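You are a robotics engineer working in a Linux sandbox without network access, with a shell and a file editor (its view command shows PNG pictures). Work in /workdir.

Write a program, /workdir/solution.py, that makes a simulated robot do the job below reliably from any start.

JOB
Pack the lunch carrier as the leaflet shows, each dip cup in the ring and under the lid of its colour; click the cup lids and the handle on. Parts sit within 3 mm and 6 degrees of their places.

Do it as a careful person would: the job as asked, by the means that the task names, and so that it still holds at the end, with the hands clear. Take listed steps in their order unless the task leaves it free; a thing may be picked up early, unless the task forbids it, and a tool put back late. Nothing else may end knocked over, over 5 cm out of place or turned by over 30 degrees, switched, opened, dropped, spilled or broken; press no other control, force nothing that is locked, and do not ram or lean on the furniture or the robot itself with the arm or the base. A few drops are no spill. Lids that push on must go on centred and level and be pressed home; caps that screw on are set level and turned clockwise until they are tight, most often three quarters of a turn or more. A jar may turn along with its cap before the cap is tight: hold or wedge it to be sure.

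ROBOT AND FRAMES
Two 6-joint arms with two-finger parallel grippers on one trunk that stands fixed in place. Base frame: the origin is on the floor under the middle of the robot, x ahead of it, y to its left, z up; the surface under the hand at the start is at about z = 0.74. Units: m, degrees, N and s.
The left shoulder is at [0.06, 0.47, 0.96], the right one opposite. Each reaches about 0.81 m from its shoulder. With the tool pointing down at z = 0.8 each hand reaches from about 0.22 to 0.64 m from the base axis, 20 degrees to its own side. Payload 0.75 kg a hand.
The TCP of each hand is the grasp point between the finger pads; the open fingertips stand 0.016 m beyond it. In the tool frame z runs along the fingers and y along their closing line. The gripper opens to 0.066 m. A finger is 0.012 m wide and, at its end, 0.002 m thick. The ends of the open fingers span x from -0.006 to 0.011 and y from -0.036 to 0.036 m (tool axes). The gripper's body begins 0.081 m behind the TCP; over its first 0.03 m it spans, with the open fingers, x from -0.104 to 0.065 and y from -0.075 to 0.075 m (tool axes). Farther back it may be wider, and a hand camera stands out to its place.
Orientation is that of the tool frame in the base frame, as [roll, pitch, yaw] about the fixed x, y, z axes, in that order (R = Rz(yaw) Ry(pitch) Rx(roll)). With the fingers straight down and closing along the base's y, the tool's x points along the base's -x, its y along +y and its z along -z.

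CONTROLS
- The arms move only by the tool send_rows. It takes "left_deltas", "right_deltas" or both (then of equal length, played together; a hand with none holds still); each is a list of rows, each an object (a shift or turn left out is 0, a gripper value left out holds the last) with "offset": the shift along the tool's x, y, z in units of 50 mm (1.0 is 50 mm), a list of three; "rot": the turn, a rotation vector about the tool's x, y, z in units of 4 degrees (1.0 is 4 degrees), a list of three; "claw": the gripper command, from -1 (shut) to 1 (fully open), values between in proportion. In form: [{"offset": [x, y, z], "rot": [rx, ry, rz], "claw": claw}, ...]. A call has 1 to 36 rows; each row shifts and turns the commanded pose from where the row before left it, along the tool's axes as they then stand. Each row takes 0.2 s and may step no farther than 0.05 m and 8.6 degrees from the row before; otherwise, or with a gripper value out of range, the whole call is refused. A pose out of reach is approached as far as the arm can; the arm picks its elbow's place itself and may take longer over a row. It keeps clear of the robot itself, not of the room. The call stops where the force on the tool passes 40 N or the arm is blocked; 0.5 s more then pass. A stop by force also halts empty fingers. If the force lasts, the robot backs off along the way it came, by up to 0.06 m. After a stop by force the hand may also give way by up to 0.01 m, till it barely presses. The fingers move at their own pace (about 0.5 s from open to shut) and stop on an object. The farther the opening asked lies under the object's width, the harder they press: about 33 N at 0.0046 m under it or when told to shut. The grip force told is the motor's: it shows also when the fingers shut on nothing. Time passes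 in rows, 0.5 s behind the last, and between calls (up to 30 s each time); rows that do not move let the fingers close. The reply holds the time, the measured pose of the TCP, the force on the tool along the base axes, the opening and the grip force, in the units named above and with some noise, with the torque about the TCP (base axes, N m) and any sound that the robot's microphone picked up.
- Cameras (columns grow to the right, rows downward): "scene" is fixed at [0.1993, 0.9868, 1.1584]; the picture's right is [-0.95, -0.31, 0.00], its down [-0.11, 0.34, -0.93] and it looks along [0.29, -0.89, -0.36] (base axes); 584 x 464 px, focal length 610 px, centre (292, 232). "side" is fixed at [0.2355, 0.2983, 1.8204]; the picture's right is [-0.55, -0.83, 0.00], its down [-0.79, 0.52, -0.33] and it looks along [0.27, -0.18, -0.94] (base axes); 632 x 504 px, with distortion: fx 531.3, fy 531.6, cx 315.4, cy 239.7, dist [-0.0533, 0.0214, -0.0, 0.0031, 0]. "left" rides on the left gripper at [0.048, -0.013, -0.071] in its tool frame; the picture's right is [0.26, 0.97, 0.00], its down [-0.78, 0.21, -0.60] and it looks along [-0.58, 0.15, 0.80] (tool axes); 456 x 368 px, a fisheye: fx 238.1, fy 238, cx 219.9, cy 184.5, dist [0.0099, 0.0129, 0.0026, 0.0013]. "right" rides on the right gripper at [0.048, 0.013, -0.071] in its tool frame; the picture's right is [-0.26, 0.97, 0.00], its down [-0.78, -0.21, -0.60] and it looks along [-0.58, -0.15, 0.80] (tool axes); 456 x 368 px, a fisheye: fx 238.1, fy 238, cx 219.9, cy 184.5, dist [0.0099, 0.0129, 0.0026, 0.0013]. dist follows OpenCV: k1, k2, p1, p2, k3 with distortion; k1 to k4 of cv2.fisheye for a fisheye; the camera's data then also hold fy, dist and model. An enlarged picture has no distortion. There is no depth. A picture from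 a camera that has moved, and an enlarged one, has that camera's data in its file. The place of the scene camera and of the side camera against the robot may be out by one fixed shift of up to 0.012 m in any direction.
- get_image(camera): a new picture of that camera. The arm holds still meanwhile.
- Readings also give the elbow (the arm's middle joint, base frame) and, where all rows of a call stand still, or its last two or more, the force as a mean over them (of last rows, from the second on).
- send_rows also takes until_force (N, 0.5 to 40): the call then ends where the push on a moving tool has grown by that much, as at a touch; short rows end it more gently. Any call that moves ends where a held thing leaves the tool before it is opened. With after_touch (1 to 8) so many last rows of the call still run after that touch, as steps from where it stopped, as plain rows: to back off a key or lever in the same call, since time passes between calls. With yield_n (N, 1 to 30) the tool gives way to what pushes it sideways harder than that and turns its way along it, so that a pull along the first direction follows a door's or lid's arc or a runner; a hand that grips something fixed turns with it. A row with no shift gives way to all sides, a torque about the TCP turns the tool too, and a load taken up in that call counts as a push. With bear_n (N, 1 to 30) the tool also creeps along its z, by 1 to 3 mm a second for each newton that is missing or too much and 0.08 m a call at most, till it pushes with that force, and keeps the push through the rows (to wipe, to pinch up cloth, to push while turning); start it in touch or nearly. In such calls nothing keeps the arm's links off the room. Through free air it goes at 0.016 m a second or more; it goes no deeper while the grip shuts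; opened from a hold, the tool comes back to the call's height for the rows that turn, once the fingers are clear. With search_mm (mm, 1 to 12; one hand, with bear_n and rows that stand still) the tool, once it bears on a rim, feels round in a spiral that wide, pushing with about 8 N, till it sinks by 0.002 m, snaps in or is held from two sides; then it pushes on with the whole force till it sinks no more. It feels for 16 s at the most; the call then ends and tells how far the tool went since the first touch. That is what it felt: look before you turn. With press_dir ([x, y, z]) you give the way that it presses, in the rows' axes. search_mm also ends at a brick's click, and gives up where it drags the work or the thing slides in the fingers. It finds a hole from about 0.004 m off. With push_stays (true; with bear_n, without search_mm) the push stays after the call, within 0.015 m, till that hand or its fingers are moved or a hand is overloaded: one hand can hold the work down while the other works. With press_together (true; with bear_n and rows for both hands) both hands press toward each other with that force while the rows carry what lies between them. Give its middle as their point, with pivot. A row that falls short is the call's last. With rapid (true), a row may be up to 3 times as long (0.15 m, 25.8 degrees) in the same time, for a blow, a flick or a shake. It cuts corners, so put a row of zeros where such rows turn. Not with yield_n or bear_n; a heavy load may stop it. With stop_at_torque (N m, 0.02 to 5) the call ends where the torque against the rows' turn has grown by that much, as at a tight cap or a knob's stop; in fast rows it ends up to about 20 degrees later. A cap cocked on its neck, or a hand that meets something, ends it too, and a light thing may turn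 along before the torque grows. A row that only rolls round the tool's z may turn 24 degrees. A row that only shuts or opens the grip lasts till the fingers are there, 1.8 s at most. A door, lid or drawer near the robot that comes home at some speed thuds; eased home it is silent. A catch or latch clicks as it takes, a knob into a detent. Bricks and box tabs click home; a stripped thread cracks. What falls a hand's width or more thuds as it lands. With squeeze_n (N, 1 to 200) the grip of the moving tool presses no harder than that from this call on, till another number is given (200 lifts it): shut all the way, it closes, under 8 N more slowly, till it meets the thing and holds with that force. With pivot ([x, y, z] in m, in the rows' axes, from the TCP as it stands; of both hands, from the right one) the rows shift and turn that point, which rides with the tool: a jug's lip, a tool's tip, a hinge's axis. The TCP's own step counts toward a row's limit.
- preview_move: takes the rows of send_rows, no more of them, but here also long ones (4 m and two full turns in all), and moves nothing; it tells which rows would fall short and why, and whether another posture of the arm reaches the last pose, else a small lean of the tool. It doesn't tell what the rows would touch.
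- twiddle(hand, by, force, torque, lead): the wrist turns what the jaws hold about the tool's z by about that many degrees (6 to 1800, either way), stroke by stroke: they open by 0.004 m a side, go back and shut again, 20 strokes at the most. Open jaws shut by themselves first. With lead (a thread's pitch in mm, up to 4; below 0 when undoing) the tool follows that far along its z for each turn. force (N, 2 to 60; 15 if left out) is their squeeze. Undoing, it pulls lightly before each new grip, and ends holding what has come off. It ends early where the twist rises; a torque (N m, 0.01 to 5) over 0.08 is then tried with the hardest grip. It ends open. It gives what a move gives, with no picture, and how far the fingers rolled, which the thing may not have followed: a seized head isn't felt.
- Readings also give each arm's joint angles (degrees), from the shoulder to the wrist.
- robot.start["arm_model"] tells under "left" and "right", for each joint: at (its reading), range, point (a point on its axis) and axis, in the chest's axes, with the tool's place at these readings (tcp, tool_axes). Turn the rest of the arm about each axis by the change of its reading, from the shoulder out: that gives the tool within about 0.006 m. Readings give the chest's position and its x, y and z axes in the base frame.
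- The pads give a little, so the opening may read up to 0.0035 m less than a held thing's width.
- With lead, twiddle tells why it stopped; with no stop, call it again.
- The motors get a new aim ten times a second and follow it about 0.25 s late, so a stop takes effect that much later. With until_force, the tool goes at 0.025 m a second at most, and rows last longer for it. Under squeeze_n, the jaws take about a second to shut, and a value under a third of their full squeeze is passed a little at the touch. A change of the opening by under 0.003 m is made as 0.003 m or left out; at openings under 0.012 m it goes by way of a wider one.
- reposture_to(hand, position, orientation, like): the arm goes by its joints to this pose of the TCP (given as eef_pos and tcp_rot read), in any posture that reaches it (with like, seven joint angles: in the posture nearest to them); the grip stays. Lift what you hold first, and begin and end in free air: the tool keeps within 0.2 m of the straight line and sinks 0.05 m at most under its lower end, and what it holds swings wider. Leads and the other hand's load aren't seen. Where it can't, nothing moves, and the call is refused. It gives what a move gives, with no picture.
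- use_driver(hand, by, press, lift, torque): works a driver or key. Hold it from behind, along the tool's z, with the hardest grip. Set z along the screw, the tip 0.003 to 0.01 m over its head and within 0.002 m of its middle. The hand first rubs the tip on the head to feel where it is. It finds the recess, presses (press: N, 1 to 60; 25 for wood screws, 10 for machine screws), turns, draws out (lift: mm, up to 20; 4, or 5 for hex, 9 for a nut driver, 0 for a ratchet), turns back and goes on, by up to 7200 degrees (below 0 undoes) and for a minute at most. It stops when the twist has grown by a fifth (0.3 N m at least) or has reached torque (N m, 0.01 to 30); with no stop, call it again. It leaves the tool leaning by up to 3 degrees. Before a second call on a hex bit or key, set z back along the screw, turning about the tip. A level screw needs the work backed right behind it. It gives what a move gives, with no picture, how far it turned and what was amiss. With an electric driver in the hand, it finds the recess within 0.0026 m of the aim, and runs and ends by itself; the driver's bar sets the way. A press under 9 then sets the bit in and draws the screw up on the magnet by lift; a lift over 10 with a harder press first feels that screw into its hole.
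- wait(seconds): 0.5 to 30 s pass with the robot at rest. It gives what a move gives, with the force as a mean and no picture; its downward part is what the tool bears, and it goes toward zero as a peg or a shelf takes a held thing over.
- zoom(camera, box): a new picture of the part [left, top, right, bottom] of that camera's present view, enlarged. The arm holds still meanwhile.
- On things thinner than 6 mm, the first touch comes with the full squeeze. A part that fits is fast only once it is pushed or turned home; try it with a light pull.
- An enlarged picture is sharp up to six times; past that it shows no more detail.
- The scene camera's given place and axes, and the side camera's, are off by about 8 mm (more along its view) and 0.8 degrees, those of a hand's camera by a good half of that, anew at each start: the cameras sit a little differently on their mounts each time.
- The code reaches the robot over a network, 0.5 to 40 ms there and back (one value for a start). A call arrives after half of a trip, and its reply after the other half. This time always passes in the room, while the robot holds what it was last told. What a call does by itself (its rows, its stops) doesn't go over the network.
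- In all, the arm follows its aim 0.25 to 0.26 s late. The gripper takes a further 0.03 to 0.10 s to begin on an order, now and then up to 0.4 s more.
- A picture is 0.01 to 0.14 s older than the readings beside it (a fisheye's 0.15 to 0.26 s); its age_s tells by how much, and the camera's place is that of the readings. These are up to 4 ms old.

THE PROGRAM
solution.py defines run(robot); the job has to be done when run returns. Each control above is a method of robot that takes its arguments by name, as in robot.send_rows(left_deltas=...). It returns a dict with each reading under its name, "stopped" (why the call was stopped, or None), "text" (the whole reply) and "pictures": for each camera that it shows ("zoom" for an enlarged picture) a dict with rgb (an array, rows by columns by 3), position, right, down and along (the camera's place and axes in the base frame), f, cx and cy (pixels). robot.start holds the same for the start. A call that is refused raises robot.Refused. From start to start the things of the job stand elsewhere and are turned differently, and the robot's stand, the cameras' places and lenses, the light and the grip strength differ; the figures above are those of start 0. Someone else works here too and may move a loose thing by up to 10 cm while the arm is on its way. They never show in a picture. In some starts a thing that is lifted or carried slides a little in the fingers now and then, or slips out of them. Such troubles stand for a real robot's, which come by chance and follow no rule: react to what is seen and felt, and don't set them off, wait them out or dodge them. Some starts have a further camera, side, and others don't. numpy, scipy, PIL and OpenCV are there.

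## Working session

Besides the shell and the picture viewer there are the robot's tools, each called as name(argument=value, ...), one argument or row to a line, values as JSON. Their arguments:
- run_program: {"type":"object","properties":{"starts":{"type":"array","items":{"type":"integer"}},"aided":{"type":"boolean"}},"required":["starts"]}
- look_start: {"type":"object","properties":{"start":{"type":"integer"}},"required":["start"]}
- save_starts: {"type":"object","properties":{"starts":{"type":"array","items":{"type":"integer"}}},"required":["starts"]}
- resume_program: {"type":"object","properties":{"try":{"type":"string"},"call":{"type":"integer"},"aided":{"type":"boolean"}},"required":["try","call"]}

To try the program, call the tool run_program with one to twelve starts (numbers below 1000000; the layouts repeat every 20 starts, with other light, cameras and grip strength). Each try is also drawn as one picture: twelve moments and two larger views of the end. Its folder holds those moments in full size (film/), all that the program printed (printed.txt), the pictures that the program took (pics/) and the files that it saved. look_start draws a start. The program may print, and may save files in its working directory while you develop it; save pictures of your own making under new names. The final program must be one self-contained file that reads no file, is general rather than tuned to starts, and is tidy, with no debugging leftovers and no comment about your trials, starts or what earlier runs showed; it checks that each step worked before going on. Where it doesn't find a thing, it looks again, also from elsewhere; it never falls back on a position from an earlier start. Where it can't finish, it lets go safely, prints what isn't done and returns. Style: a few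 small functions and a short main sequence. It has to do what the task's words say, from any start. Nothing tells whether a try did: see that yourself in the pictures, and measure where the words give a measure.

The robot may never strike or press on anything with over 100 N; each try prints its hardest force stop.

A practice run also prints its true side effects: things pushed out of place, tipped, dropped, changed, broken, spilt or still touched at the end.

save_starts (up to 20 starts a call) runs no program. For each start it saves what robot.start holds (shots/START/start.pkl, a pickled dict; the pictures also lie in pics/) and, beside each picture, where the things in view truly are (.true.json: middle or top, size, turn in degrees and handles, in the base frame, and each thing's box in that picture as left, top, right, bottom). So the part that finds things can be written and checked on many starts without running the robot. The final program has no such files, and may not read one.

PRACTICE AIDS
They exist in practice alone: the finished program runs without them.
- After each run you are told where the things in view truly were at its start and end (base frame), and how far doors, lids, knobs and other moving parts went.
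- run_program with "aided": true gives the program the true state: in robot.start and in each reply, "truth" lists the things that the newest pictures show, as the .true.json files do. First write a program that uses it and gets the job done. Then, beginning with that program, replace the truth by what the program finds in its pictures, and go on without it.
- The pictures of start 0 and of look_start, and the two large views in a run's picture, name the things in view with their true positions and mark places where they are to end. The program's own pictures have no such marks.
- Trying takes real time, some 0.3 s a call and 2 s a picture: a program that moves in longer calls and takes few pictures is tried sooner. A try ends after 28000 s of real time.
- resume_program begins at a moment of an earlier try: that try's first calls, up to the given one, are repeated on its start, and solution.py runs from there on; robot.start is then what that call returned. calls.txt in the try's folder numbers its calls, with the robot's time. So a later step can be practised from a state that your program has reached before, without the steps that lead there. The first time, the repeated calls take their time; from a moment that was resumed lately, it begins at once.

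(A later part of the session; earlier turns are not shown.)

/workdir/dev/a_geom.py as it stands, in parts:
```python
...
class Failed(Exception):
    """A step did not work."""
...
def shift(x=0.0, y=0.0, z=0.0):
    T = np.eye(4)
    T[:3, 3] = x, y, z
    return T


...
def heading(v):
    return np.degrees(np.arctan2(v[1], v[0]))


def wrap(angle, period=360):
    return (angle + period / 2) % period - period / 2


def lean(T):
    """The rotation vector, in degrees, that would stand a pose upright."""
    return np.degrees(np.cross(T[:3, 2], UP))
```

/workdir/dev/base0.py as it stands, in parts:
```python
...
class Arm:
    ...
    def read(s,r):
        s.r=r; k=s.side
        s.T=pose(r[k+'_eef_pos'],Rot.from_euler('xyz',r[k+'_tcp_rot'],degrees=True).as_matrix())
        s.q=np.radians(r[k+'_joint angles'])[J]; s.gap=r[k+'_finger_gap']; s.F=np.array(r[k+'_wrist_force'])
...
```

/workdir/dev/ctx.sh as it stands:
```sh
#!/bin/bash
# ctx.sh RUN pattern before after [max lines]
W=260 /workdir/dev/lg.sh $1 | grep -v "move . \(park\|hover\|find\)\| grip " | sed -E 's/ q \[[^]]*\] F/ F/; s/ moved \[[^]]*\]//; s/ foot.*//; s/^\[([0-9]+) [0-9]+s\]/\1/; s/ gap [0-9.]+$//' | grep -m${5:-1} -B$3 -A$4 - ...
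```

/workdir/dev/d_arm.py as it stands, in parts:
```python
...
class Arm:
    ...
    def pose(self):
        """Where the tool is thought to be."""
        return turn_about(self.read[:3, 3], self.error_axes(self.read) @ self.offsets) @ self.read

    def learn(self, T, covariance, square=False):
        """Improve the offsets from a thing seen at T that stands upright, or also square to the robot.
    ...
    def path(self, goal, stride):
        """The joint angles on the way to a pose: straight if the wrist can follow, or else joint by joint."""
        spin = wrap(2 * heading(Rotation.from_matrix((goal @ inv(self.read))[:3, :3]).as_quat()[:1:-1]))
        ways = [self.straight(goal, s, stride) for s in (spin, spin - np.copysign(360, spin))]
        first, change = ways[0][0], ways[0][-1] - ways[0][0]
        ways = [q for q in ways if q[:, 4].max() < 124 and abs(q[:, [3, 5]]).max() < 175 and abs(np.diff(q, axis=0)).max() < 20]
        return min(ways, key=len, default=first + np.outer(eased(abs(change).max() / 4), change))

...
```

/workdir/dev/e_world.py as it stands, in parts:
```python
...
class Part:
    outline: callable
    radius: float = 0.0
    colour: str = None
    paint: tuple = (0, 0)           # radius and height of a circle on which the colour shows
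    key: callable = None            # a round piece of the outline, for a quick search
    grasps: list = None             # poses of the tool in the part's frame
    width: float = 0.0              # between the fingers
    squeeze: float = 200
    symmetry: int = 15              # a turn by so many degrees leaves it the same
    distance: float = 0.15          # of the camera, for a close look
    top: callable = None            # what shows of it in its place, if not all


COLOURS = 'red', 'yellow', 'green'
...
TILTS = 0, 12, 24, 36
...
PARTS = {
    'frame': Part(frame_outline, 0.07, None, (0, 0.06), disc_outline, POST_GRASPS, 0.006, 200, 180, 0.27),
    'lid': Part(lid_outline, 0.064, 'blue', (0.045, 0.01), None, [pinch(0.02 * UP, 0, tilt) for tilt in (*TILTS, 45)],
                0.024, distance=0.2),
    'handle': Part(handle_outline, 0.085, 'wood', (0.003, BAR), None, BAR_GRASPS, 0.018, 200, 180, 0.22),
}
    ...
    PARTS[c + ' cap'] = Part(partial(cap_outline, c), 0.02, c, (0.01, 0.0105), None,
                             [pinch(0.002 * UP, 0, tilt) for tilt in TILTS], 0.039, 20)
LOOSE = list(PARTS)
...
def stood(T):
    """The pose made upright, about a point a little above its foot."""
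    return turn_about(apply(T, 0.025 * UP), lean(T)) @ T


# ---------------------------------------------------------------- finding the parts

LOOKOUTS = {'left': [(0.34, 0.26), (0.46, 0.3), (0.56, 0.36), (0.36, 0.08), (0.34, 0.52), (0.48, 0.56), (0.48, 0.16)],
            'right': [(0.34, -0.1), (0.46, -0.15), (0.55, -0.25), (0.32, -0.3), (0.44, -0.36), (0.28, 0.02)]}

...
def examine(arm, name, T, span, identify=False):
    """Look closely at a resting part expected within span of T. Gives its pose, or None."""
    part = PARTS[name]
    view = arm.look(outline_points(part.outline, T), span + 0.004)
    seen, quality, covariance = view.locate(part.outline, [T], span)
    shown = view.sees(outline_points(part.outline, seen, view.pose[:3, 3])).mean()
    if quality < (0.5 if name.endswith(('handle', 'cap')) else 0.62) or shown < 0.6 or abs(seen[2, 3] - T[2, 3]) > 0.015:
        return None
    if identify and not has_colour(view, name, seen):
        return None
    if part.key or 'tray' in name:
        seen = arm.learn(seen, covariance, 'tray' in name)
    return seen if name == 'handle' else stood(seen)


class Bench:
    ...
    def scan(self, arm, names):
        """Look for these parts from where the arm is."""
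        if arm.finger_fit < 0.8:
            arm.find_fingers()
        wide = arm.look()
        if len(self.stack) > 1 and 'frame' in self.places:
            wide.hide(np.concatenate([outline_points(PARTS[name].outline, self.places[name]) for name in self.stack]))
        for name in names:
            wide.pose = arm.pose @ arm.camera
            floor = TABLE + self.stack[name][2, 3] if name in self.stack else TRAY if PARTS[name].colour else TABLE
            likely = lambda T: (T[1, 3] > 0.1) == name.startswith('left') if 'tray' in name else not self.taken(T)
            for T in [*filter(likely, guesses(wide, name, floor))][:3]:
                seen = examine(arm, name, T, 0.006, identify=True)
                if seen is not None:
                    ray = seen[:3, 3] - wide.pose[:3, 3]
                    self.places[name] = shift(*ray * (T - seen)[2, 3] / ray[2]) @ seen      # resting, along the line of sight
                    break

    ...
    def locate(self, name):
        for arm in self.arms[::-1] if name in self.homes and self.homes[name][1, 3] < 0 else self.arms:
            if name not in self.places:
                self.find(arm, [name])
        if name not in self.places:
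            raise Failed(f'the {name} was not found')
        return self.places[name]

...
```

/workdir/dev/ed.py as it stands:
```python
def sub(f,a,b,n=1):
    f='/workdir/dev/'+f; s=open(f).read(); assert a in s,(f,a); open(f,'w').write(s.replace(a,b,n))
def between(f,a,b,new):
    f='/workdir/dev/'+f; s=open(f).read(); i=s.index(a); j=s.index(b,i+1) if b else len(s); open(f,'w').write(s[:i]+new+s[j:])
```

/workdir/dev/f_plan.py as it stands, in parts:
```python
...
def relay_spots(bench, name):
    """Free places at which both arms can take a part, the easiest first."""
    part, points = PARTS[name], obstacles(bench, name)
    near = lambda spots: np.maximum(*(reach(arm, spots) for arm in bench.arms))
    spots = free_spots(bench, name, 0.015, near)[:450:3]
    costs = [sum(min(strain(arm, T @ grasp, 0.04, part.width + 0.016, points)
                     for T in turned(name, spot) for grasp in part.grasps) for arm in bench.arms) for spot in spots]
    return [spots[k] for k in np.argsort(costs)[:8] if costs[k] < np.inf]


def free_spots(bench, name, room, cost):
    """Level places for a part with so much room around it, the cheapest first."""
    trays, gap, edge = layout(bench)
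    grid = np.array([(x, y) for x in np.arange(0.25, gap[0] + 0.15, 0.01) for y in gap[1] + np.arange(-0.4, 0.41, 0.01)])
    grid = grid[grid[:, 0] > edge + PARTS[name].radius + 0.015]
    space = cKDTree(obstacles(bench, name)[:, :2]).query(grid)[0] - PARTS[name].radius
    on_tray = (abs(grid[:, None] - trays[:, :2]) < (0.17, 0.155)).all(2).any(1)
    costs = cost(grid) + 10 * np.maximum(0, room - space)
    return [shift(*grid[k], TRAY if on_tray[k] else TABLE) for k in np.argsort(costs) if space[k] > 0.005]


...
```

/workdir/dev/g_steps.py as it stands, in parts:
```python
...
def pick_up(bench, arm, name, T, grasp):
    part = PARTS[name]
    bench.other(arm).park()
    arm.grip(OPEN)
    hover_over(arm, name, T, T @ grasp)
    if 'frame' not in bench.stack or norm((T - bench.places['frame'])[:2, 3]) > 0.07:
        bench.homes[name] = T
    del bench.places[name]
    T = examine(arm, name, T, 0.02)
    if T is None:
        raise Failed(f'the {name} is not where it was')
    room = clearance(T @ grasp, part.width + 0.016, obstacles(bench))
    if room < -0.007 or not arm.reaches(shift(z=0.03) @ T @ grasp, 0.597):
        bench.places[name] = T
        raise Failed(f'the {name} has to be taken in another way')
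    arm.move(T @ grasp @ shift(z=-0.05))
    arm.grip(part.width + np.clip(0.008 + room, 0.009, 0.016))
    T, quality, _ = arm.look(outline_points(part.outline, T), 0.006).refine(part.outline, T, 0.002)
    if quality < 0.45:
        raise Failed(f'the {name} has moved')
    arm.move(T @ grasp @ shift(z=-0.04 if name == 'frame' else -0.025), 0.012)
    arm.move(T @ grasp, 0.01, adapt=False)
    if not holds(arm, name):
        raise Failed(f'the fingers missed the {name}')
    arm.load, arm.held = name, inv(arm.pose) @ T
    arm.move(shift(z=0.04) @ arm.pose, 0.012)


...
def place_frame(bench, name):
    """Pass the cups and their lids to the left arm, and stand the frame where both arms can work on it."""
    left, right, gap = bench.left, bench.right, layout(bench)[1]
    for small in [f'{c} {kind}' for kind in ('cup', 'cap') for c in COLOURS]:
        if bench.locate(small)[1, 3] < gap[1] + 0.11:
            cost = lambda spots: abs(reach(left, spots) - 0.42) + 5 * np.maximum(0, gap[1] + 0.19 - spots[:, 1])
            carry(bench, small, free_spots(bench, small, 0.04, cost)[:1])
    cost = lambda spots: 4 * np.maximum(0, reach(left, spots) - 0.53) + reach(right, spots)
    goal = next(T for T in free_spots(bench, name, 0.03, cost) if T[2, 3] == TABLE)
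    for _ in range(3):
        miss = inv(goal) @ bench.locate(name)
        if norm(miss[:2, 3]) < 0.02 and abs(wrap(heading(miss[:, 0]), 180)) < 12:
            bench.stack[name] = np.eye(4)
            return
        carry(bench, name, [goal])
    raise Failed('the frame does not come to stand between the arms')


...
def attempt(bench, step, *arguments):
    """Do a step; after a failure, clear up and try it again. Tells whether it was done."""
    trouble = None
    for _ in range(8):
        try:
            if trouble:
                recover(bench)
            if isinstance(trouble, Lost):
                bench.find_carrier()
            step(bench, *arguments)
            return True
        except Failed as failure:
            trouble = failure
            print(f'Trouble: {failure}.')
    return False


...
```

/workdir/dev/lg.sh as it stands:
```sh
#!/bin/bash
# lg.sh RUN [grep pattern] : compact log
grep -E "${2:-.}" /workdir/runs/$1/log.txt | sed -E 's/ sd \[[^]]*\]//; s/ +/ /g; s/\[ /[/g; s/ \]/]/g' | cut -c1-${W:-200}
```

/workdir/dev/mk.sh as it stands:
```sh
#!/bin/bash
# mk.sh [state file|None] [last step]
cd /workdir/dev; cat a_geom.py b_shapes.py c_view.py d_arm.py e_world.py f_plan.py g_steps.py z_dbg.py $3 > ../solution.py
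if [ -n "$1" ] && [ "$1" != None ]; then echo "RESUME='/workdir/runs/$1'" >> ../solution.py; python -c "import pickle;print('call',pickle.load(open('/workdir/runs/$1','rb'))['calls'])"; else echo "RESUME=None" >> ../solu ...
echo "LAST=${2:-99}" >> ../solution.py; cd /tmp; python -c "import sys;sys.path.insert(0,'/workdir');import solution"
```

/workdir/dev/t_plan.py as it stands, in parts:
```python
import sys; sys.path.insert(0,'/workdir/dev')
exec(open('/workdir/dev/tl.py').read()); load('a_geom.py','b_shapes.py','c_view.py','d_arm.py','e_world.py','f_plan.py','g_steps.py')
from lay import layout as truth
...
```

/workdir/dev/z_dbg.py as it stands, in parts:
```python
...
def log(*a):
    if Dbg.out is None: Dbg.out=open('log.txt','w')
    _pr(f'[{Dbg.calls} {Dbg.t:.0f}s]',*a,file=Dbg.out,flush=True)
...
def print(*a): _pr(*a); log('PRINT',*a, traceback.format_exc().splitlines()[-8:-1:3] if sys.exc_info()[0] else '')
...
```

```bash
cd /workdir/dev; cat > /tmp/ed3.py <<'E'
import sys; sys.path.insert(0,'/workdir/dev')
from ed import *
sub('e_world.py',"""    top: callable = None            # what shows of it in its place, if not all
""","""    top: callable = None            # what shows of it in its place, if not all
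    least: float = 0.62             # share of its outline that has to lie on edges at a close look
""")
sub('e_world.py',"0.018, 200, 180, 0.22),","0.018, 200, 180, 0.22, least=0.48),")
sub('e_world.py',"for tilt in TILTS], 0.039, 20)","for tilt in TILTS], 0.039, 20, least=0.47)")
sub('e_world.py',"quality < (0.5 if name.endswith(('handle', 'cap')) else 0.62) or","quality < part.least or")
sub('e_world.py',"""    if part.key or 'tray' in name:
        seen = arm.learn(seen, covariance, 'tray' in name)
    return seen if name == 'handle' else stood(seen)
""","""    if name == 'handle' or askew(name, seen):
        return seen
    return stood(arm.learn(seen, covariance, 'tray' in name) if part.key or 'tray' in name else seen)
""")
sub('e_world.py',"""

# ---------------------------------------------------------------- finding the parts
""",'''

def askew(name, T):
    """Whether a tin or the frame rests on something with one side, as on a tray's rim."""
    return PARTS[name].key is not None and norm(lean(T)) > 4


# ---------------------------------------------------------------- finding the parts
''')
sub('e_world.py',"""                    ray = seen[:3, 3] - wide.pose[:3, 3]
                    self.places[name] = shift(*ray * (T - seen)[2, 3] / ray[2]) @ seen      # resting, along the line of sight
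""","""                    ray, rise = seen[:3, 3] - wide.pose[:3, 3], 0 if askew(name, seen) else (T - seen)[2, 3]
                    self.places[name] = shift(*ray * rise / ray[2]) @ seen      # brought to rest along the line of sight
""")
sub('g_steps.py',"""    if quality < 0.45:
        raise Failed(f'the {arm.load} is not seen in the hand')""","""    if quality < 0.75 * PARTS[arm.load].least:
        raise Failed(f'the {arm.load} is not seen in the hand')""")
sub('g_steps.py',"""    if quality < 0.45:
        raise Failed(f'the {name} is not seen at its place')
    bench.places[name], miss = T, inv(goal) @ T
""","""    if quality < 0.75 * PARTS[name].least:
        bench.places[name] = goal
        raise Failed(f'the {name} is not seen at its place')
    bench.places[name], miss = T, inv(goal) @ T
""")
sub('g_steps.py',"""        miss = inv(goal) @ bench.locate(name)
        if norm(miss[:2, 3]) < 0.02 and abs(wrap(heading(miss[:, 0]), 180)) < 12:""","""        miss = inv(goal) @ bench.locate(name)
        if norm(miss[:2, 3]) < 0.02 and abs(wrap(heading(miss[:, 0]), 180)) < 12 and not askew(name, miss):""")
sub('f_plan.py',"np.arange(0.25, gap[0]","np.arange(0.28, gap[0]")
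sub('f_plan.py',"if space[k] > 0.005]","if space[k] > 0.4 * room]")
sub('f_plan.py',"free_spots(bench, name, 0.015, near)","free_spots(bench, name, 0.04, near)")
sub('g_steps.py',"except Failed as failure:","except (Failed, bench.left.robot.Refused, np.linalg.LinAlgError) as failure:")
E
python /tmp/ed3.py; export OMP_NUM_THREADS=1; (python t_plan.py 0 1 2 3 4 5 6 7 8 9 > /tmp/p1.txt 2>&1 &  python t_plan.py 10 11 12 13 14 15 16 17 18 19 > /tmp/p2.txt 2>&1; wait); cat /tmp/p1.txt /tmp/p2.txt | awk '/^[0-9]/{print; n=0; next} {n++; if(/!!/||/->/||/rror/) print}' | sed -E 's/\([0-9]+\)->/>/g' | cut -c1-190
```

```text
0 ycap:R12>0.36,0.06(12) ycap:L0>0.51,0.40(16) gcap:R24>0.36,0.06(13) gcap:L24>0.53,0.55(9) ffra:L0>0.40,0.13(81)
1 ycap:R0>0.28,0.03(25) ycap:L0>0.43,0.35(12) gcap:R0>0.28,0.03(25) gcap:L24>0.43,0.50(9) ffra:L0>0.31,0.08(45)
2 ycap:R12>0.36,0.07(4) ycap:L24>0.47,0.40(17) gcap:R24>0.36,0.07(13) gcap:L24>0.64,0.34(13) ffra:L0>0.40,0.12(81)
3 ycap:R0>0.28,0.03(25) ycap:L0>0.43,0.35(12) gcap:R0>0.28,0.03(25) gcap:L24>0.43,0.50(9) ffra:L0>0.31,0.07(45)
4 ycap:R0>0.31,0.02(24) ycap:L0>0.37,0.29(25) gcap:R12>0.31,0.02(14) gcap:L0>0.48,0.36(12) ffra:L0>0.35,0.07(45)
5 ycap:R0>0.37,0.02(14) ycap:L0>0.53,0.35(12) gcap:R12>0.37,0.02(13) gcap:L24>0.53,0.50(9) ffra:L0>0.40,0.07(77)
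6 ycap:R0>0.28,-0.04(33) ycap:L0>0.43,0.25(12) gcap:R0>0.28,-0.04(33) gcap:L24>0.43,0.40(9) ffra:L0>0.31,0.01(45)
7 ycap:R0>0.31,0.02(24) ycap:L0>0.48,0.35(12) gcap:R12>0.31,0.02(18) gcap:L24>0.48,0.50(9) ffra:L0>0.35,0.07(45)
8 ycap:R12>0.28,0.08(22) ycap:L0>0.46,0.54(13) gcap:R12>0.28,0.08(22) gcap:L0>0.43,0.38(13) ffra:L0>0.31,0.12(35)
9 gcup:L12>0.48,0.40(14) ycap:R12>0.31,0.08(24) ycap:L24>0.48,0.55(9) gcap:R12>0.31,0.08(24) gcap:L0>0.35,0.39(12) ffra:L0>0.35,0.12(45)
10 ycap:R24>0.31,0.13(19) ycap:L0>0.48,0.46(5) gcap:R24>0.31,0.13(19) gcap:L24>0.48,0.60(9) ffra:L0>0.35,0.17(45)
    llid:L45(14)45(18)w57 hhan:R0>0.43,-0.05(73) hhan:L30(13)30(19)w48 38s
11 ycap:R24>0.28,0.14(17) ycap:L0>0.43,0.45(12) gcap:R24>0.28,0.14(17) gcap:L24>0.43,0.60(9) ffra:L0>0.31,0.17(45)
12 ycap:R0>0.36,-0.00(45) ycap:L0>0.53,0.30(12) gcap:R24>0.36,-0.00(28) gcap:L0>0.46,0.25(17) ffra:L24>0.40,0.07(61)
13 gcup:L12>0.52,0.35(25) ycap:R24>0.31,0.07(13) ycap:L24>0.48,0.41(16) gcap:R24>0.31,0.07(13) gcap:L24>0.48,0.55(9) ffra:L0>0.35,0.12(45)
14 ycap:R12>0.29,0.07(23) ycap:L0>0.47,0.54(13) gcap:R12>0.29,0.07(23) gcap:L0>0.44,0.43(8) ffra:L0>0.34,0.12(45)
15 ycap:R12>0.28,0.10(11) ycap:L12>0.43,0.35(8) gcap:R12>0.28,0.10(11) gcap:L24>0.43,0.50(9) ffra:L0>0.31,0.07(45)
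16 ycap:R0>0.36,0.02(27) ycap:L0>0.53,0.35(12) gcap:R12>0.36,0.02(18) gcap:L0>0.40,0.34(9) ffra:L0>0.40,0.07(81)
17 ycap:R0>0.28,0.02(17) ycap:L0>0.43,0.34(12) gcap:R0>0.28,0.02(17) gcap:L0>0.51,0.30(14) ffra:L0>0.31,0.07(35)
18 ycap:R12>0.28,0.11(13) ycap:L0>0.43,0.30(12) gcap:R24>0.28,0.11(14) gcap:L24>0.43,0.45(9) ffra:L0>0.31,0.02(35)
19 ycap:R24>0.28,0.14(17) ycap:L0>0.43,0.45(12) gcap:R24>0.28,0.14(17) gcap:L24>0.43,0.60(9) ffra:L0>0.31,0.17(45)
```

```bash
cd /workdir/dev; ./mk.sh; cat > chk.py <<'E'
"""chk.py RUNPREFIX : judge ends from the saved truth"""
import sys,glob,re,os
for d in sorted(glob.glob(f'/workdir/runs/{sys.argv[1]}*')):
    print(os.path.basename(d),os.listdir(d)[:0],end=' ')
    if os.path.exists(d+'/log.txt'):
        L=open(d+'/log.txt').read()
        print('snaps',len(re.findall('HEARD.*snap',L)),'other',[l[:50] for l in re.findall('HEARD (.*)',L) if 'snap' not in l],'stops',L.count('STOPPED'),'short',L.count('SHORT'),'err',L.count('ERROR'))
E
ls /workdir/runs/036_start14 | grep -v '^f0' | tr '\n' ' '; tail -3 /workdir/runs/036_start14/calls.txt | cut -c1-200
```

```text
calls.txt film film.png fits.pkl log.txt moves.pkl pics printed.txt solution.py state0.pkl state1.pkl state10.pkl state11.pkl state12.pkl state13.pkl state2.pkl state3.pkl state4.pkl state5.pkl state6.pkl state7.pkl state8.pkl state9.pkl wr.pkl 562 885.3 s send_rows
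563 887.0 s send_rows
564 891.2 s send_rows
```

run_program(
  starts=[20,21,22,23,24,25,26,27],
  aided=true,
)

```text
start 20: the program ran to its end; ended at 818 s after 501 calls; force stops 0; side effects: none; picture: runs/037_start20/film.png
truly, at the start (base frame, m): carrier frame middle [0.491, 0.145, 0.824], turned -114.0 degrees; blue rice tin middle [0.45, 0.48, 0.769], turned -90.0 degrees; red adobo tin middle [0.61, 0.48, 0.769], turned -90.0 degrees; yellow dip tin middle [0.433, -0.064, 0.769], turned 90.0 degrees; red dip cup middle [0.631, 0.297, 0.757], turned 140.0 degrees; yellow dip cup middle [0.386, 0.337, 0.757], turned 89.0 degrees; green dip cup middle [0.558, 0.357, 0.757], turned 140.0 degrees; carrier lid middle [0.595, -0.09, 0.759], turned 1.0 degrees; red cup lid middle [0.453, 0.353, 0.749], turned 71.0 degrees; yellow cup lid middle [0.6, -0.322, 0.745], turned 6.0 degrees; green cup lid middle [0.673, -0.237, 0.749], turned -16.0 degrees; carrier handle middle [0.475, -0.24, 0.775], turned 0.0 degrees; carrier lid tray middle [0.53, -0.14, 0.748], turned -90.0 degrees; rice and adobo tray middle [0.53, 0.43, 0.746], turned -90.0 degrees
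truly, at the end (base frame, m): carrier frame middle [0.408, 0.131, 0.824], turned 2.0 degrees; blue rice tin middle [0.408, 0.131, 0.772], turned -179.0 degrees; red adobo tin middle [0.409, 0.131, 0.817], turned -178.0 degrees; yellow dip tin middle [0.408, 0.132, 0.862], turned -178.0 degrees; red dip cup middle [0.438, 0.15, 0.858], turned -158.0 degrees; yellow dip cup middle [0.41, 0.097, 0.858], turned -25.0 degrees; green dip cup middle [0.379, 0.147, 0.858], turned -54.0 degrees; carrier lid middle [0.407, 0.131, 0.897], turned 49.0 degrees; red cup lid middle [0.438, 0.15, 0.871], turned 27.0 degrees; yellow cup lid middle [0.41, 0.097, 0.871], turned 138.0 degrees; green cup lid middle [0.379, 0.147, 0.871], turned 103.0 degrees; carrier handle middle [0.475, -0.24, 0.775], turned 0.0 degrees; rice and adobo tray middle [0.533, 0.43, 0.746], turned -90.0 degrees
Trouble: the yellow cap has moved.
Trouble: no arm can bring the handle to its place.
Trouble: no arm can bring the handle to its place.
Trouble: no arm can bring the handle to its place.
Trouble: no arm can bring the handle to its place.
Trouble: no arm can bring the handle to its place.
Trouble: no arm can bring the handle to its place.
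Trouble: no arm can bring the handle to its place.
Trouble: no arm can bring the handle to its place.
NOT DONE 12 ['handle']

start 21: the program ran to its end; ended at 889 s after 579 calls; force stops 0; side effects: none; picture: runs/037_start21/film.png
truly, at the start (base frame, m): carrier frame middle [0.486, 0.112, 0.824], turned -5.0 degrees; blue rice tin middle [0.35, 0.43, 0.769], turned -90.0 degrees; red adobo tin middle [0.51, 0.43, 0.769], turned -90.0 degrees; yellow dip tin middle [0.333, -0.108, 0.769], turned -84.0 degrees; red dip cup middle [0.572, 0.309, 0.757], turned 117.0 degrees; yellow dip cup middle [0.322, 0.306, 0.757], turned -108.0 degrees; green dip cup middle [0.465, 0.285, 0.757], turned -90.0 degrees; carrier lid middle [0.508, -0.125, 0.759], turned 83.0 degrees; red cup lid middle [0.397, 0.285, 0.749], turned -90.0 degrees; yellow cup lid middle [0.426, -0.373, 0.745], turned -71.0 degrees; green cup lid middle [0.543, -0.248, 0.749], turned -170.0 degrees; carrier handle middle [0.339, -0.294, 0.755], turned 118.0 degrees; carrier lid tray middle [0.43, -0.19, 0.748], turned -90.0 degrees; rice and adobo tray middle [0.43, 0.38, 0.746], turned -90.0 degrees; lunch carrier leaflet middle [0.722, 0.11, 0.873], turned -92.0 degrees
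truly, at the end (base frame, m): carrier frame middle [0.294, 0.068, 0.824], turned 12.0 degrees; blue rice tin middle [0.295, 0.068, 0.772], turned -168.0 degrees; red adobo tin middle [0.294, 0.068, 0.817], turned -167.0 degrees; yellow dip tin middle [0.293, 0.068, 0.862], turned 12.0 degrees; red dip cup middle [0.268, 0.045, 0.858], turned -29.0 degrees; yellow dip cup middle [0.286, 0.101, 0.858], turned 4.0 degrees; green dip cup middle [0.326, 0.058, 0.858], turned -89.0 degrees; carrier lid middle [0.292, 0.068, 0.897], turned 116.0 degrees; red cup lid middle [0.268, 0.045, 0.871], turned -108.0 degrees; yellow cup lid middle [0.286, 0.101, 0.871], turned -109.0 degrees; green cup lid middle [0.326, 0.058, 0.871], turned -166.0 degrees; carrier handle middle [0.294, 0.068, 0.922], turned -168.0 degrees; rice and adobo tray middle [0.434, 0.378, 0.746], turned -89.0 degrees; carrier lid tray middle [0.435, -0.189, 0.748], turned -89.0 degrees

start 22: the program ran to its end; ended at 773 s after 510 calls; force stops 0; side effects: none; picture: runs/037_start22/film.png
truly, at the start (base frame, m): carrier frame middle [0.455, 0.142, 0.824], turned -116.0 degrees; blue rice tin middle [0.427, 0.517, 0.769], turned 166.0 degrees; red adobo tin middle [0.61, 0.48, 0.769], turned -90.0 degrees; yellow dip tin middle [0.45, -0.095, 0.769], turned -90.0 degrees; red dip cup middle [0.725, 0.448, 0.754], turned 37.0 degrees; yellow dip cup middle [0.396, 0.341, 0.757], turned -180.0 degrees; green dip cup middle [0.565, 0.335, 0.757], turned -90.0 degrees; carrier lid middle [0.61, -0.09, 0.759], turned -90.0 degrees; red cup lid middle [0.496, 0.319, 0.749], turned -111.0 degrees; yellow cup lid middle [0.595, -0.238, 0.749], turned -90.0 degrees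; green cup lid middle [0.65, -0.26, 0.749], turned 97.0 degrees; carrier handle middle [0.475, -0.24, 0.775], turned 0.0 degrees; carrier lid tray middle [0.53, -0.14, 0.748], turned -90.0 degrees
truly, at the end (base frame, m): carrier frame middle [0.41, 0.138, 0.824], turned 3.0 degrees; blue rice tin middle [0.411, 0.137, 0.772], turned 3.0 degrees; red adobo tin middle [0.411, 0.137, 0.817], turned -177.0 degrees; yellow dip tin middle [0.411, 0.138, 0.862], turned 3.0 degrees; red dip cup middle [0.384, 0.119, 0.858], turned -131.0 degrees; yellow dip cup middle [0.409, 0.171, 0.858], turned -59.0 degrees; green dip cup middle [0.442, 0.122, 0.858], turned -122.0 degrees; carrier lid middle [0.411, 0.137, 0.897], turned -72.0 degrees; red cup lid middle [0.384, 0.119, 0.871], turned -135.0 degrees; yellow cup lid middle [0.409, 0.171, 0.871], turned -161.0 degrees; green cup lid middle [0.442, 0.122, 0.871], turned 134.0 degrees; carrier handle middle [0.475, -0.24, 0.775], turned 0.0 degrees; rice and adobo tray middle [0.53, 0.427, 0.746], turned -90.0 degrees
Trouble: no arm can bring the handle to its place.
Trouble: no arm can bring the handle to its place.
Trouble: no arm can bring the handle to its place.
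Trouble: no arm can bring the handle to its place.
Trouble: no arm can bring the handle to its place.
Trouble: no arm can bring the handle to its place.
Trouble: no arm can bring the handle to its place.
Trouble: no arm can bring the handle to its place.
NOT DONE 12 ['handle']

start 23: the program ran to its end; ended at 889 s after 564 calls; force stops 0; side effects: none; picture: runs/037_start23/film.png
truly, at the start (base frame, m): carrier frame middle [0.397, 0.097, 0.824], turned -55.0 degrees; blue rice tin middle [0.35, 0.43, 0.769], turned -90.0 degrees; red adobo tin middle [0.51, 0.43, 0.769], turned -90.0 degrees; yellow dip tin middle [0.335, -0.166, 0.769], turned 87.0 degrees; red dip cup middle [0.56, 0.29, 0.757], turned 3.0 degrees; yellow dip cup middle [0.287, 0.267, 0.757], turned -143.0 degrees; green dip cup middle [0.465, 0.285, 0.757], turned -90.0 degrees; carrier lid middle [0.52, -0.106, 0.759], turned -83.0 degrees; red cup lid middle [0.397, 0.285, 0.749], turned -90.0 degrees; yellow cup lid middle [0.435, -0.377, 0.745], turned -77.0 degrees; green cup lid middle [0.568, -0.298, 0.749], turned -79.0 degrees; carrier handle middle [0.375, -0.29, 0.775], turned 0.0 degrees; carrier lid tray middle [0.43, -0.19, 0.748], turned -90.0 degrees
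truly, at the end (base frame, m): carrier frame middle [0.305, 0.078, 0.824], turned 3.0 degrees; blue rice tin middle [0.305, 0.078, 0.772], turned -177.0 degrees; red adobo tin middle [0.305, 0.078, 0.817], turned -177.0 degrees; yellow dip tin middle [0.304, 0.078, 0.862], turned -177.0 degrees; red dip cup middle [0.333, 0.096, 0.858], turned 37.0 degrees; yellow dip cup middle [0.306, 0.044, 0.858], turned 144.0 degrees; green dip cup middle [0.274, 0.094, 0.858], turned 75.0 degrees; carrier lid middle [0.303, 0.079, 0.897], turned -67.0 degrees; red cup lid middle [0.333, 0.096, 0.871], turned -128.0 degrees; yellow cup lid middle [0.306, 0.044, 0.871], turned 136.0 degrees; green cup lid middle [0.274, 0.094, 0.871], turned 27.0 degrees; carrier handle middle [0.305, 0.078, 0.922], turned 3.0 degrees; rice and adobo tray middle [0.425, 0.381, 0.746], turned -91.0 degrees; carrier lid tray middle [0.431, -0.189, 0.748], turned -90.0 degrees
Trouble: the green cap has moved.

start 24: the program ran to its end; ended at 367 s after 208 calls; force stops 0; side effects: none; picture: runs/037_start24/film.png
truly, at the start (base frame, m): carrier frame middle [0.405, 0.12, 0.824], turned -7.0 degrees; blue rice tin middle [0.396, 0.466, 0.769], turned -2.0 degrees; red adobo tin middle [0.56, 0.43, 0.769], turned -90.0 degrees; yellow dip tin middle [0.421, -0.105, 0.769], turned 94.0 degrees; red dip cup middle [0.58, 0.285, 0.757], turned -90.0 degrees; yellow dip cup middle [0.425, 0.326, 0.757], turned -150.0 degrees; green dip cup middle [0.515, 0.285, 0.757], turned -90.0 degrees; carrier lid middle [0.574, -0.11, 0.759], turned 92.0 degrees; red cup lid middle [0.438, 0.254, 0.749], turned -91.0 degrees; yellow cup lid middle [0.519, -0.376, 0.745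], turned -24.0 degrees; green cup lid middle [0.605, -0.265, 0.749], turned -90.0 degrees; carrier handle middle [0.384, -0.28, 0.775], turned 137.0 degrees; carrier lid tray middle [0.48, -0.19, 0.748], turned -90.0 degrees; rice and adobo tray middle [0.48, 0.38, 0.746], turned -90.0 degrees
truly, at the end (base frame, m): carrier frame middle [0.401, 0.114, 0.824], turned 1.0 degrees; blue rice tin middle [0.395, 0.467, 0.769], turned -2.0 degrees; red adobo tin middle [0.558, 0.431, 0.769], turned -90.0 degrees; yellow dip tin middle [0.421, -0.105, 0.769], turned 95.0 degrees; red dip cup middle [0.578, 0.285, 0.757], turned -90.0 degrees; yellow dip cup middle [0.423, 0.327, 0.757], turned -150.0 degrees; green dip cup middle [0.513, 0.286, 0.757], turned -90.0 degrees; carrier lid middle [0.574, -0.11, 0.759], turned 92.0 degrees; red cup lid middle [0.436, 0.255, 0.749], turned -91.0 degrees; yellow cup lid middle [0.361, 0.29, 0.749], turned 47.0 degrees; green cup lid middle [0.476, 0.344, 0.749], turned -16.0 degrees; carrier handle middle [0.384, -0.28, 0.775], turned 137.0 degrees; rice and adobo tray middle [0.478, 0.381, 0.746], turned -90.0 degrees; carrier lid tray middle [0.48, -0.19, 0.748], turned -90.0 degrees
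Trouble: the fingers missed the frame.
Trouble: the frame is not where it was.
Trouble: the frame is not where it was.
Trouble: the frame is not where it was.
Trouble: the frame has moved.
Trouble: the frame is not where it was.
Trouble: the frame is not where it was.
Trouble: the frame is not where it was.
NOT DONE 1 ['frame']

start 25: the program ran to its end; ended at 870 s after 557 calls; force stops 0; side effects: none; picture: runs/037_start25/film.png
truly, at the start (base frame, m): carrier frame middle [0.465, 0.112, 0.824], turned 12.0 degrees; blue rice tin middle [0.45, 0.43, 0.769], turned -90.0 degrees; red adobo tin middle [0.61, 0.43, 0.769], turned -90.0 degrees; yellow dip tin middle [0.427, -0.116, 0.769], turned 65.0 degrees; red dip cup middle [0.637, 0.26, 0.757], turned -109.0 degrees; yellow dip cup middle [0.427, 0.304, 0.757], turned 81.0 degrees; green dip cup middle [0.565, 0.285, 0.757], turned -90.0 degrees; carrier lid middle [0.61, -0.14, 0.759], turned -90.0 degrees; red cup lid middle [0.481, 0.263, 0.749], turned 95.0 degrees; yellow cup lid middle [0.595, -0.288, 0.749], turned -90.0 degrees; green cup lid middle [0.649, -0.292, 0.749], turned 93.0 degrees; carrier handle middle [0.475, -0.29, 0.775], turned 0.0 degrees; carrier lid tray middle [0.53, -0.19, 0.748], turned -90.0 degrees; rice and adobo tray middle [0.53, 0.38, 0.746], turned -90.0 degrees
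truly, at the end (base frame, m): carrier frame middle [0.412, 0.077, 0.824], turned 12.0 degrees; blue rice tin middle [0.412, 0.076, 0.772], turned -167.0 degrees; red adobo tin middle [0.412, 0.076, 0.817], turned -168.0 degrees; yellow dip tin middle [0.411, 0.076, 0.862], turned 12.0 degrees; red dip cup middle [0.386, 0.052, 0.858], turned 161.0 degrees; yellow dip cup middle [0.404, 0.108, 0.858], turned -159.0 degrees; green dip cup middle [0.444, 0.065, 0.858], turned -100.0 degrees; carrier lid middle [0.411, 0.076, 0.897], turned -61.0 degrees; red cup lid middle [0.386, 0.052, 0.871], turned -100.0 degrees; yellow cup lid middle [0.404, 0.108, 0.871], turned -32.0 degrees; green cup lid middle [0.444, 0.065, 0.871], turned -35.0 degrees; carrier handle middle [0.474, -0.291, 0.775], turned 0.0 degrees; rice and adobo tray middle [0.53, 0.38, 0.746], turned -90.0 degrees; carrier lid tray middle [0.528, -0.19, 0.748], turned -90.0 degrees
Trouble: the green cap has moved.
Trouble: the lid does not sit well.
Trouble: no arm can bring the handle to its place.
Trouble: no arm can bring the handle to its place.
Trouble: no arm can bring the handle to its place.
Trouble: no arm can bring the handle to its place.
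Trouble: no arm can bring the handle to its place.
Trouble: no arm can bring the handle to its place.
Trouble: no arm can bring the handle to its place.
Trouble: no arm can bring the handle to its place.
NOT DONE 12 ['handle']

start 26: the program ran to its end; ended at 965 s after 631 calls; force stops 1, the hardest at 41 N; side effects: none; picture: runs/037_start26/film.png
truly, at the start (base frame, m): carrier frame middle [0.48, 0.03, 0.824], turned -11.0 degrees; blue rice tin middle [0.35, 0.33, 0.769], turned -90.0 degrees; red adobo tin middle [0.51, 0.33, 0.769], turned -90.0 degrees; yellow dip tin middle [0.35, -0.245, 0.769], turned -90.0 degrees; red dip cup middle [0.555, 0.176, 0.757], turned 147.0 degrees; yellow dip cup middle [0.296, 0.192, 0.757], turned -29.0 degrees; green dip cup middle [0.457, 0.167, 0.757], turned 31.0 degrees; carrier lid middle [0.51, -0.24, 0.759], turned -90.0 degrees; red cup lid middle [0.397, 0.185, 0.749], turned -90.0 degrees; yellow cup lid middle [0.471, -0.344, 0.749], turned 76.0 degrees; green cup lid middle [0.555, -0.365, 0.749], turned -90.0 degrees; carrier handle middle [0.375, -0.39, 0.775], turned 0.0 degrees; carrier lid tray middle [0.43, -0.29, 0.748], turned -90.0 degrees; rice and adobo tray middle [0.43, 0.28, 0.746], turned -90.0 degrees; lunch carrier leaflet middle [0.719, 0.104, 0.873], turned -93.0 degrees
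truly, at the end (base frame, m): carrier frame middle [0.321, 0.011, 0.824], turned 1.0 degrees; blue rice tin middle [0.32, 0.011, 0.772], turned -178.0 degrees; red adobo tin middle [0.321, 0.011, 0.817], turned -179.0 degrees; yellow dip tin middle [0.32, 0.01, 0.862], turned 1.0 degrees; red dip cup middle [0.291, -0.008, 0.858], turned -5.0 degrees; yellow dip cup middle [0.32, 0.043, 0.858], turned 76.0 degrees; green dip cup middle [0.35, -0.007, 0.858], turned 42.0 degrees; carrier lid middle [0.32, 0.01, 0.897], turned -58.0 degrees; red cup lid middle [0.291, -0.008, 0.871], turned -175.0 degrees; yellow cup lid middle [0.32, 0.043, 0.871], turned 18.0 degrees; green cup lid middle [0.35, -0.007, 0.871], turned 150.0 degrees; carrier handle middle [0.321, 0.011, 0.922], turned 1.0 degrees; carrier lid tray middle [0.43, -0.29, 0.748], turned -90.0 degrees; rice and adobo tray middle [0.428, 0.279, 0.746], turned -90.0 degrees
Trouble: the red cap does not slip into place.

start 27: the program ran to its end; ended at 848 s after 554 calls; force stops 0; side effects: none; picture: runs/037_start27/film.png
truly, at the start (base frame, m): carrier frame middle [0.471, 0.096, 0.824], turned -12.0 degrees; blue rice tin middle [0.4, 0.43, 0.769], turned -90.0 degrees; red adobo tin middle [0.56, 0.43, 0.769], turned -90.0 degrees; yellow dip tin middle [0.4, -0.145, 0.769], turned -90.0 degrees; red dip cup middle [0.592, 0.303, 0.757], turned -17.0 degrees; yellow dip cup middle [0.368, 0.305, 0.757], turned -58.0 degrees; green dip cup middle [0.515, 0.285, 0.757], turned -90.0 degrees; carrier lid middle [0.56, -0.14, 0.759], turned -90.0 degrees; red cup lid middle [0.454, 0.265, 0.749], turned -78.0 degrees; yellow cup lid middle [0.545, -0.243, 0.749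], turned 176.0 degrees; green cup lid middle [0.605, -0.265, 0.749], turned -90.0 degrees; carrier handle middle [0.365, -0.289, 0.755], turned -6.0 degrees; rice and adobo tray middle [0.48, 0.38, 0.746], turned -90.0 degrees; lunch carrier leaflet middle [0.767, 0.172, 0.873], turned -91.0 degrees; carrier lid tray middle [0.48, -0.19, 0.748], turned -90.0 degrees
truly, at the end (base frame, m): carrier frame middle [0.355, 0.081, 0.824], turned 6.0 degrees; blue rice tin middle [0.356, 0.08, 0.772], turned -174.0 degrees; red adobo tin middle [0.356, 0.08, 0.817], turned -174.0 degrees; yellow dip tin middle [0.355, 0.08, 0.862], turned 6.0 degrees; red dip cup middle [0.328, 0.059, 0.858], turned -172.0 degrees; yellow dip cup middle [0.352, 0.113, 0.858], turned 60.0 degrees; green dip cup middle [0.386, 0.065, 0.858], turned -97.0 degrees; carrier lid middle [0.355, 0.08, 0.897], turned -54.0 degrees; red cup lid middle [0.328, 0.059, 0.871], turned -101.0 degrees; yellow cup lid middle [0.352, 0.113, 0.871], turned -53.0 degrees; green cup lid middle [0.386, 0.065, 0.871], turned -129.0 degrees; carrier handle middle [0.355, 0.081, 0.922], turned -174.0 degrees; rice and adobo tray middle [0.483, 0.381, 0.746], turned -89.0 degrees; carrier lid tray middle [0.48, -0.19, 0.748], turned -90.0 degrees
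```

```bash
cd /workdir; python dev/chk.py 037; dev/lg.sh 037_start24 "plan frame|frame q|PRINT" | sed -E 's/moved \[[^]]*\]//; s/foot.*//; s/ \[.  .*//' | cut -c1-150 | tail -32
```

```text
037_start20 [] snaps 3 other [] stops 0 short 0 err 0
037_start21 [] snaps 4 other [] stops 0 short 0 err 0
037_start22 [] snaps 3 other [] stops 0 short 0 err 0
037_start23 [] snaps 4 other [] stops 0 short 0 err 0
037_start24 [] snaps 0 other [] stops 0 short 0 err 0
037_start25 [] snaps 3 other [] stops 0 short 0 err 0
037_start26 [] snaps 4 other [] stops 1 short 0 err 0
037_start27 [] snaps 4 other [] stops 0 short 0 err 0
[127 217s] fit#36 pick_up<fetch frame q 0.68 [407.1 113.1 740.5] yaw 173.2 lean [1.1 -0.7]  | true [405. 120. 824.] yaw -7.0 tilt 0 
[130 221s] PRINT Trouble: the fingers missed the frame. [' set_down(bench, *fetch(bench, name, [T for spot in spots for T in turned(name, spot)], 0.03
[137 232s] fit#37 examine<scan frame q 0.73 [396.7 110.1 738.2] yaw 0.7 lean [0.2 0.]  | true [401. 114. 824.] yaw 1.0 tilt 0 
[137 232s] plan frame 0.2s left start [396. 111.3 740.] yaw -179.3 lean [0. 0.] axis [0.0, 0.0, -1.0] goal [350. 70.5 740.] yaw 180.0 lean [0. 0.] cle
[141 242s] fit#38 examine<pick_up frame q 0.61 [405.1 106.5 739.6] yaw -179.8 lean [-1. -0.9]  | true [401. 114. 824.] yaw 1.0 tilt 0 
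[141 242s] PRINT Trouble: the frame is not where it was. [' set_down(bench, *fetch(bench, name, [T for spot in spots for T in turned(name, spot)], 0.0
[147 252s] fit#39 examine<scan frame q 0.80 [396.5 110.7 738.1] yaw 0.7 lean [0.1 0.]  | true [401. 114. 824.] yaw 1.0 tilt 0 
[147 252s] plan frame 0.2s left start [395.8 111.6 740.] yaw -179.3 lean [0. 0.] axis [0.0, 0.0, -1.0] goal [350. 70.5 740.] yaw 180.0 lean [0. 0.] cl
[151 261s] fit#40 examine<pick_up frame q 0.56 [404.7 106.7 738.8] yaw -180.0 lean [-1.3 -1.1]  | true [401. 114. 824.] yaw 1.0 tilt 0 
[151 261s] PRINT Trouble: the frame is not where it was. [' set_down(bench, *fetch(bench, name, [T for spot in spots for T in turned(name, spot)], 0.0
[157 270s] fit#41 examine<scan frame q 0.80 [396.5 111. 738.3] yaw 0.8 lean [0.1 0.]  | true [401. 114. 824.] yaw 1.0 tilt 0 
[157 270s] plan frame 0.2s left start [395.9 111.8 740.] yaw -179.2 lean [0. 0.] axis [0.0, 0.0, -1.0] goal [350. 70.5 740.] yaw 180.0 lean [0. 0.] cl
[161 280s] fit#42 examine<pick_up frame q 0.61 [404.7 106.5 739.2] yaw -179.6 lean [-0.9 -0.8]  | true [401. 114. 824.] yaw 1.0 tilt 0 
[161 280s] PRINT Trouble: the frame is not where it was. [' set_down(bench, *fetch(bench, name, [T for spot in spots for T in turned(name, spot)], 0.0
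[167 289s] fit#43 examine<scan frame q 0.80 [396.4 111.2 738.3] yaw 0.7 lean [-0. 0.]  | true [401. 114. 824.] yaw 1.0 tilt 0 
[167 289s] plan frame 0.2s left start [396. 111.7 740.] yaw -179.3 lean [-0. 0.] axis [0.0, 0.0, -1.0] goal [350. 70.5 740.] yaw 180.0 lean [0. 0.] cl
[171 298s] fit#44 examine<pick_up frame q 0.63 [404.7 106.5 739.2] yaw -179.8 lean [-0.7 -0.6]  | true [401. 114. 824.] yaw 1.0 tilt 0 
[174 301s] fit#45 pick_up<fetch frame q 0.42 [403.6 105.9 741.1] yaw -178.5 lean [-0.8 -0.4]  | true [401. 114. 824.] yaw 1.0 tilt 0 
[174 301s] PRINT Trouble: the frame has moved. [' set_down(bench, *fetch(bench, name, [T for spot in spots for T in turned(name, spot)], 0.035))', ' p
[181 312s] fit#46 examine<scan frame q 0.79 [397.1 110.9 738.2] yaw 0.7 lean [0. 0.1]  | true [401. 114. 824.] yaw 1.0 tilt 0 
[181 312s] plan frame 0.2s left start [396.1 111.6 740.] yaw -179.3 lean [0. 0.] axis [0.0, 0.0, -1.0] goal [350. 70.5 740.] yaw 180.0 lean [0. 0.] cl
[185 321s] fit#47 examine<pick_up frame q 0.58 [406.8 105. 738.7] yaw -179.6 lean [-0.4 -0.3]  | true [401. 114. 824.] yaw 1.0 tilt 0 
[185 321s] PRINT Trouble: the frame is not where it was. [' set_down(bench, *fetch(bench, name, [T for spot in spots for T in turned(name, spot)], 0.0
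[191 331s] fit#48 examine<scan frame q 0.80 [396.6 111.1 738.4] yaw 0.6 lean [-0. 0.1]  | true [401. 114. 824.] yaw 1.0 tilt 0 
[191 331s] plan frame 0.2s left start [396. 111.6 740.] yaw -179.4 lean [-0. 0.] axis [0.0, 0.0, -1.0] goal [350. 70.5 740.] yaw 180.0 lean [0. 0.] cl
[195 340s] fit#49 examine<pick_up frame q 0.60 [405.9 105.1 738.3] yaw -179.5 lean [-0.1 -0.2]  | true [401. 114. 824.] yaw 1.0 tilt 0 
[195 340s] PRINT Trouble: the frame is not where it was. [' set_down(bench, *fetch(bench, name, [T for spot in spots for T in turned(name, spot)], 0.0
[201 350s] fit#50 examine<scan frame q 0.81 [396.6 110.6 738.2] yaw 0.8 lean [0.1 0.]  | true [401. 114. 824.] yaw 1.0 tilt 0 
[201 350s] plan frame 0.2s left start [396. 111.5 740.] yaw -179.2 lean [0. 0.] axis [0.0, 0.0, -1.0] goal [350. 70.5 740.] yaw 180.0 lean [0. 0.] cle
[205 359s] fit#51 examine<pick_up frame q 0.58 [406.4 104.7 739.4] yaw -179.5 lean [-0.2 -0.2]  | true [401. 114. 824.] yaw 1.0 tilt 0 
[205 359s] PRINT Trouble: the frame is not where it was. [' set_down(bench, *fetch(bench, name, [T for spot in spots for T in turned(name, spot)], 0.0
[205 359s] PRINT NOT DONE 1 ['frame'] 
```

```bash
cd /workdir; for r in 037_start20 037_start22 037_start25; do dev/lg.sh $r "plan (handle|lid)" | head -12 | cut -c1-170 | awk 'NR<=4'; echo; done; dev/ctx.sh 037_start26 "STOPPED" 8 3
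```

```text
[462 745s] plan lid 0.4s right start [591. -85.8 744.] yaw 15.0 lean [0. -0.] axis [0.71, 0.0, -0.71] goal [406.5 134.9 881.4] yaw 61.2 lean [0. 0.] clear 30 15
[497 805s] plan handle 0.1s None
[501 818s] plan handle 0.1s None
[501 818s] plan handle 0.1s None

[472 707s] plan lid 0.3s right start [610. -91.2 744.] yaw 45.0 lean [0. -0.] axis [0.71, 0.0, -0.71] goal [408.7 126.3 879.8] yaw 62.9 lean [-0. 0.] clear 17 14
[506 760s] plan handle 0.1s None
[510 773s] plan handle 0.1s None
[510 773s] plan handle 0.1s None

[484 752s] plan lid 0.3s right start [615.9 -149. 744.] yaw 30.0 lean [0. -0.] axis [0.59, 0.0, -0.81] goal [411.9 66.8 880.8] yaw 57.1 lean [-0. 0.] clear 34 14
[520 811s] plan lid 0.4s left start [413.8 71.9 884.1] yaw -48.0 lean [-1.4 -1.1] axis [0.21, 0.0, -0.98] goal [414.7 70.3 881.5] yaw -48.0 lean [-0. 0.] clear 25 22
[554 856s] plan handle 0.1s None
[557 870s] plan handle 0.1s None

66 move r pick_up to [471.6 -342.6 761.8] miss [1.7 1.6 0.7] 0.3deg F [-7. -2.3 3.]
68 move r pick_up to [473.4 -341.1 801.5] miss [-1.2 -0.2 -5.5] 0.5deg F [-1.5 -0.8 -6.7]
69 move r set_down to [472.2 -341.3 1020.] miss [-0.7 -0.8 -1.4] 0.3deg F [-2.2 0. -7.1]
70 move r set_down to [282.3 -8.3 1020.] miss [0.6 -1.6 -0.] 0.3deg F [-9.1 -20.3 -8.1]
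71 move r set_down to [283.4 -6.2 802.7] miss [-1.3 -0.2 -1.5] 0.3deg F [2.9 3.7 3.5]
72 fit#36 track<set_down yellow cap q 0.75 [277.8 -4.4 783.2] yaw -30.2 lean [0.9 -0.3] | true [273. 4. 786.] yaw -45.0 tilt 1
73 move r set_down to [285.6 -4. 775.7] miss [0.1 3. 0.4] 0.3deg F [-4.5 -5.8 3.]
74 move r set_down to [285.6 -4. 753.7] miss [-0.4 1.7 6.9] 0.4deg F [-0.6 -0.2 13.8]
75 STOPPED stopped in row 1 (right hand): the force on the tool passed its limit at 41 N (the readings are from after the stop); the commanded pose is
76 move r let_go to [284.6 -3.1 810.2] miss [1.2 2.1 9.] 0.6deg F [-0.3 -1.6 -5.5]
77 fit#37 examine<set_down yellow cap q 0.65 [280.4 -0.6 743.3] yaw -30.0 lean [0.2 0.4] | true [276. 7. 745.] yaw -45.0 tilt 0
77 plan yellow cap 0.3s left start [280.3 -0.5 743.3] yaw 15.0 lean [0. 0.] axis [0.0, 0.0, -1.0] goal [430. 237.8 744.] yaw 45.0 lean [0. 0.] clear 1
```

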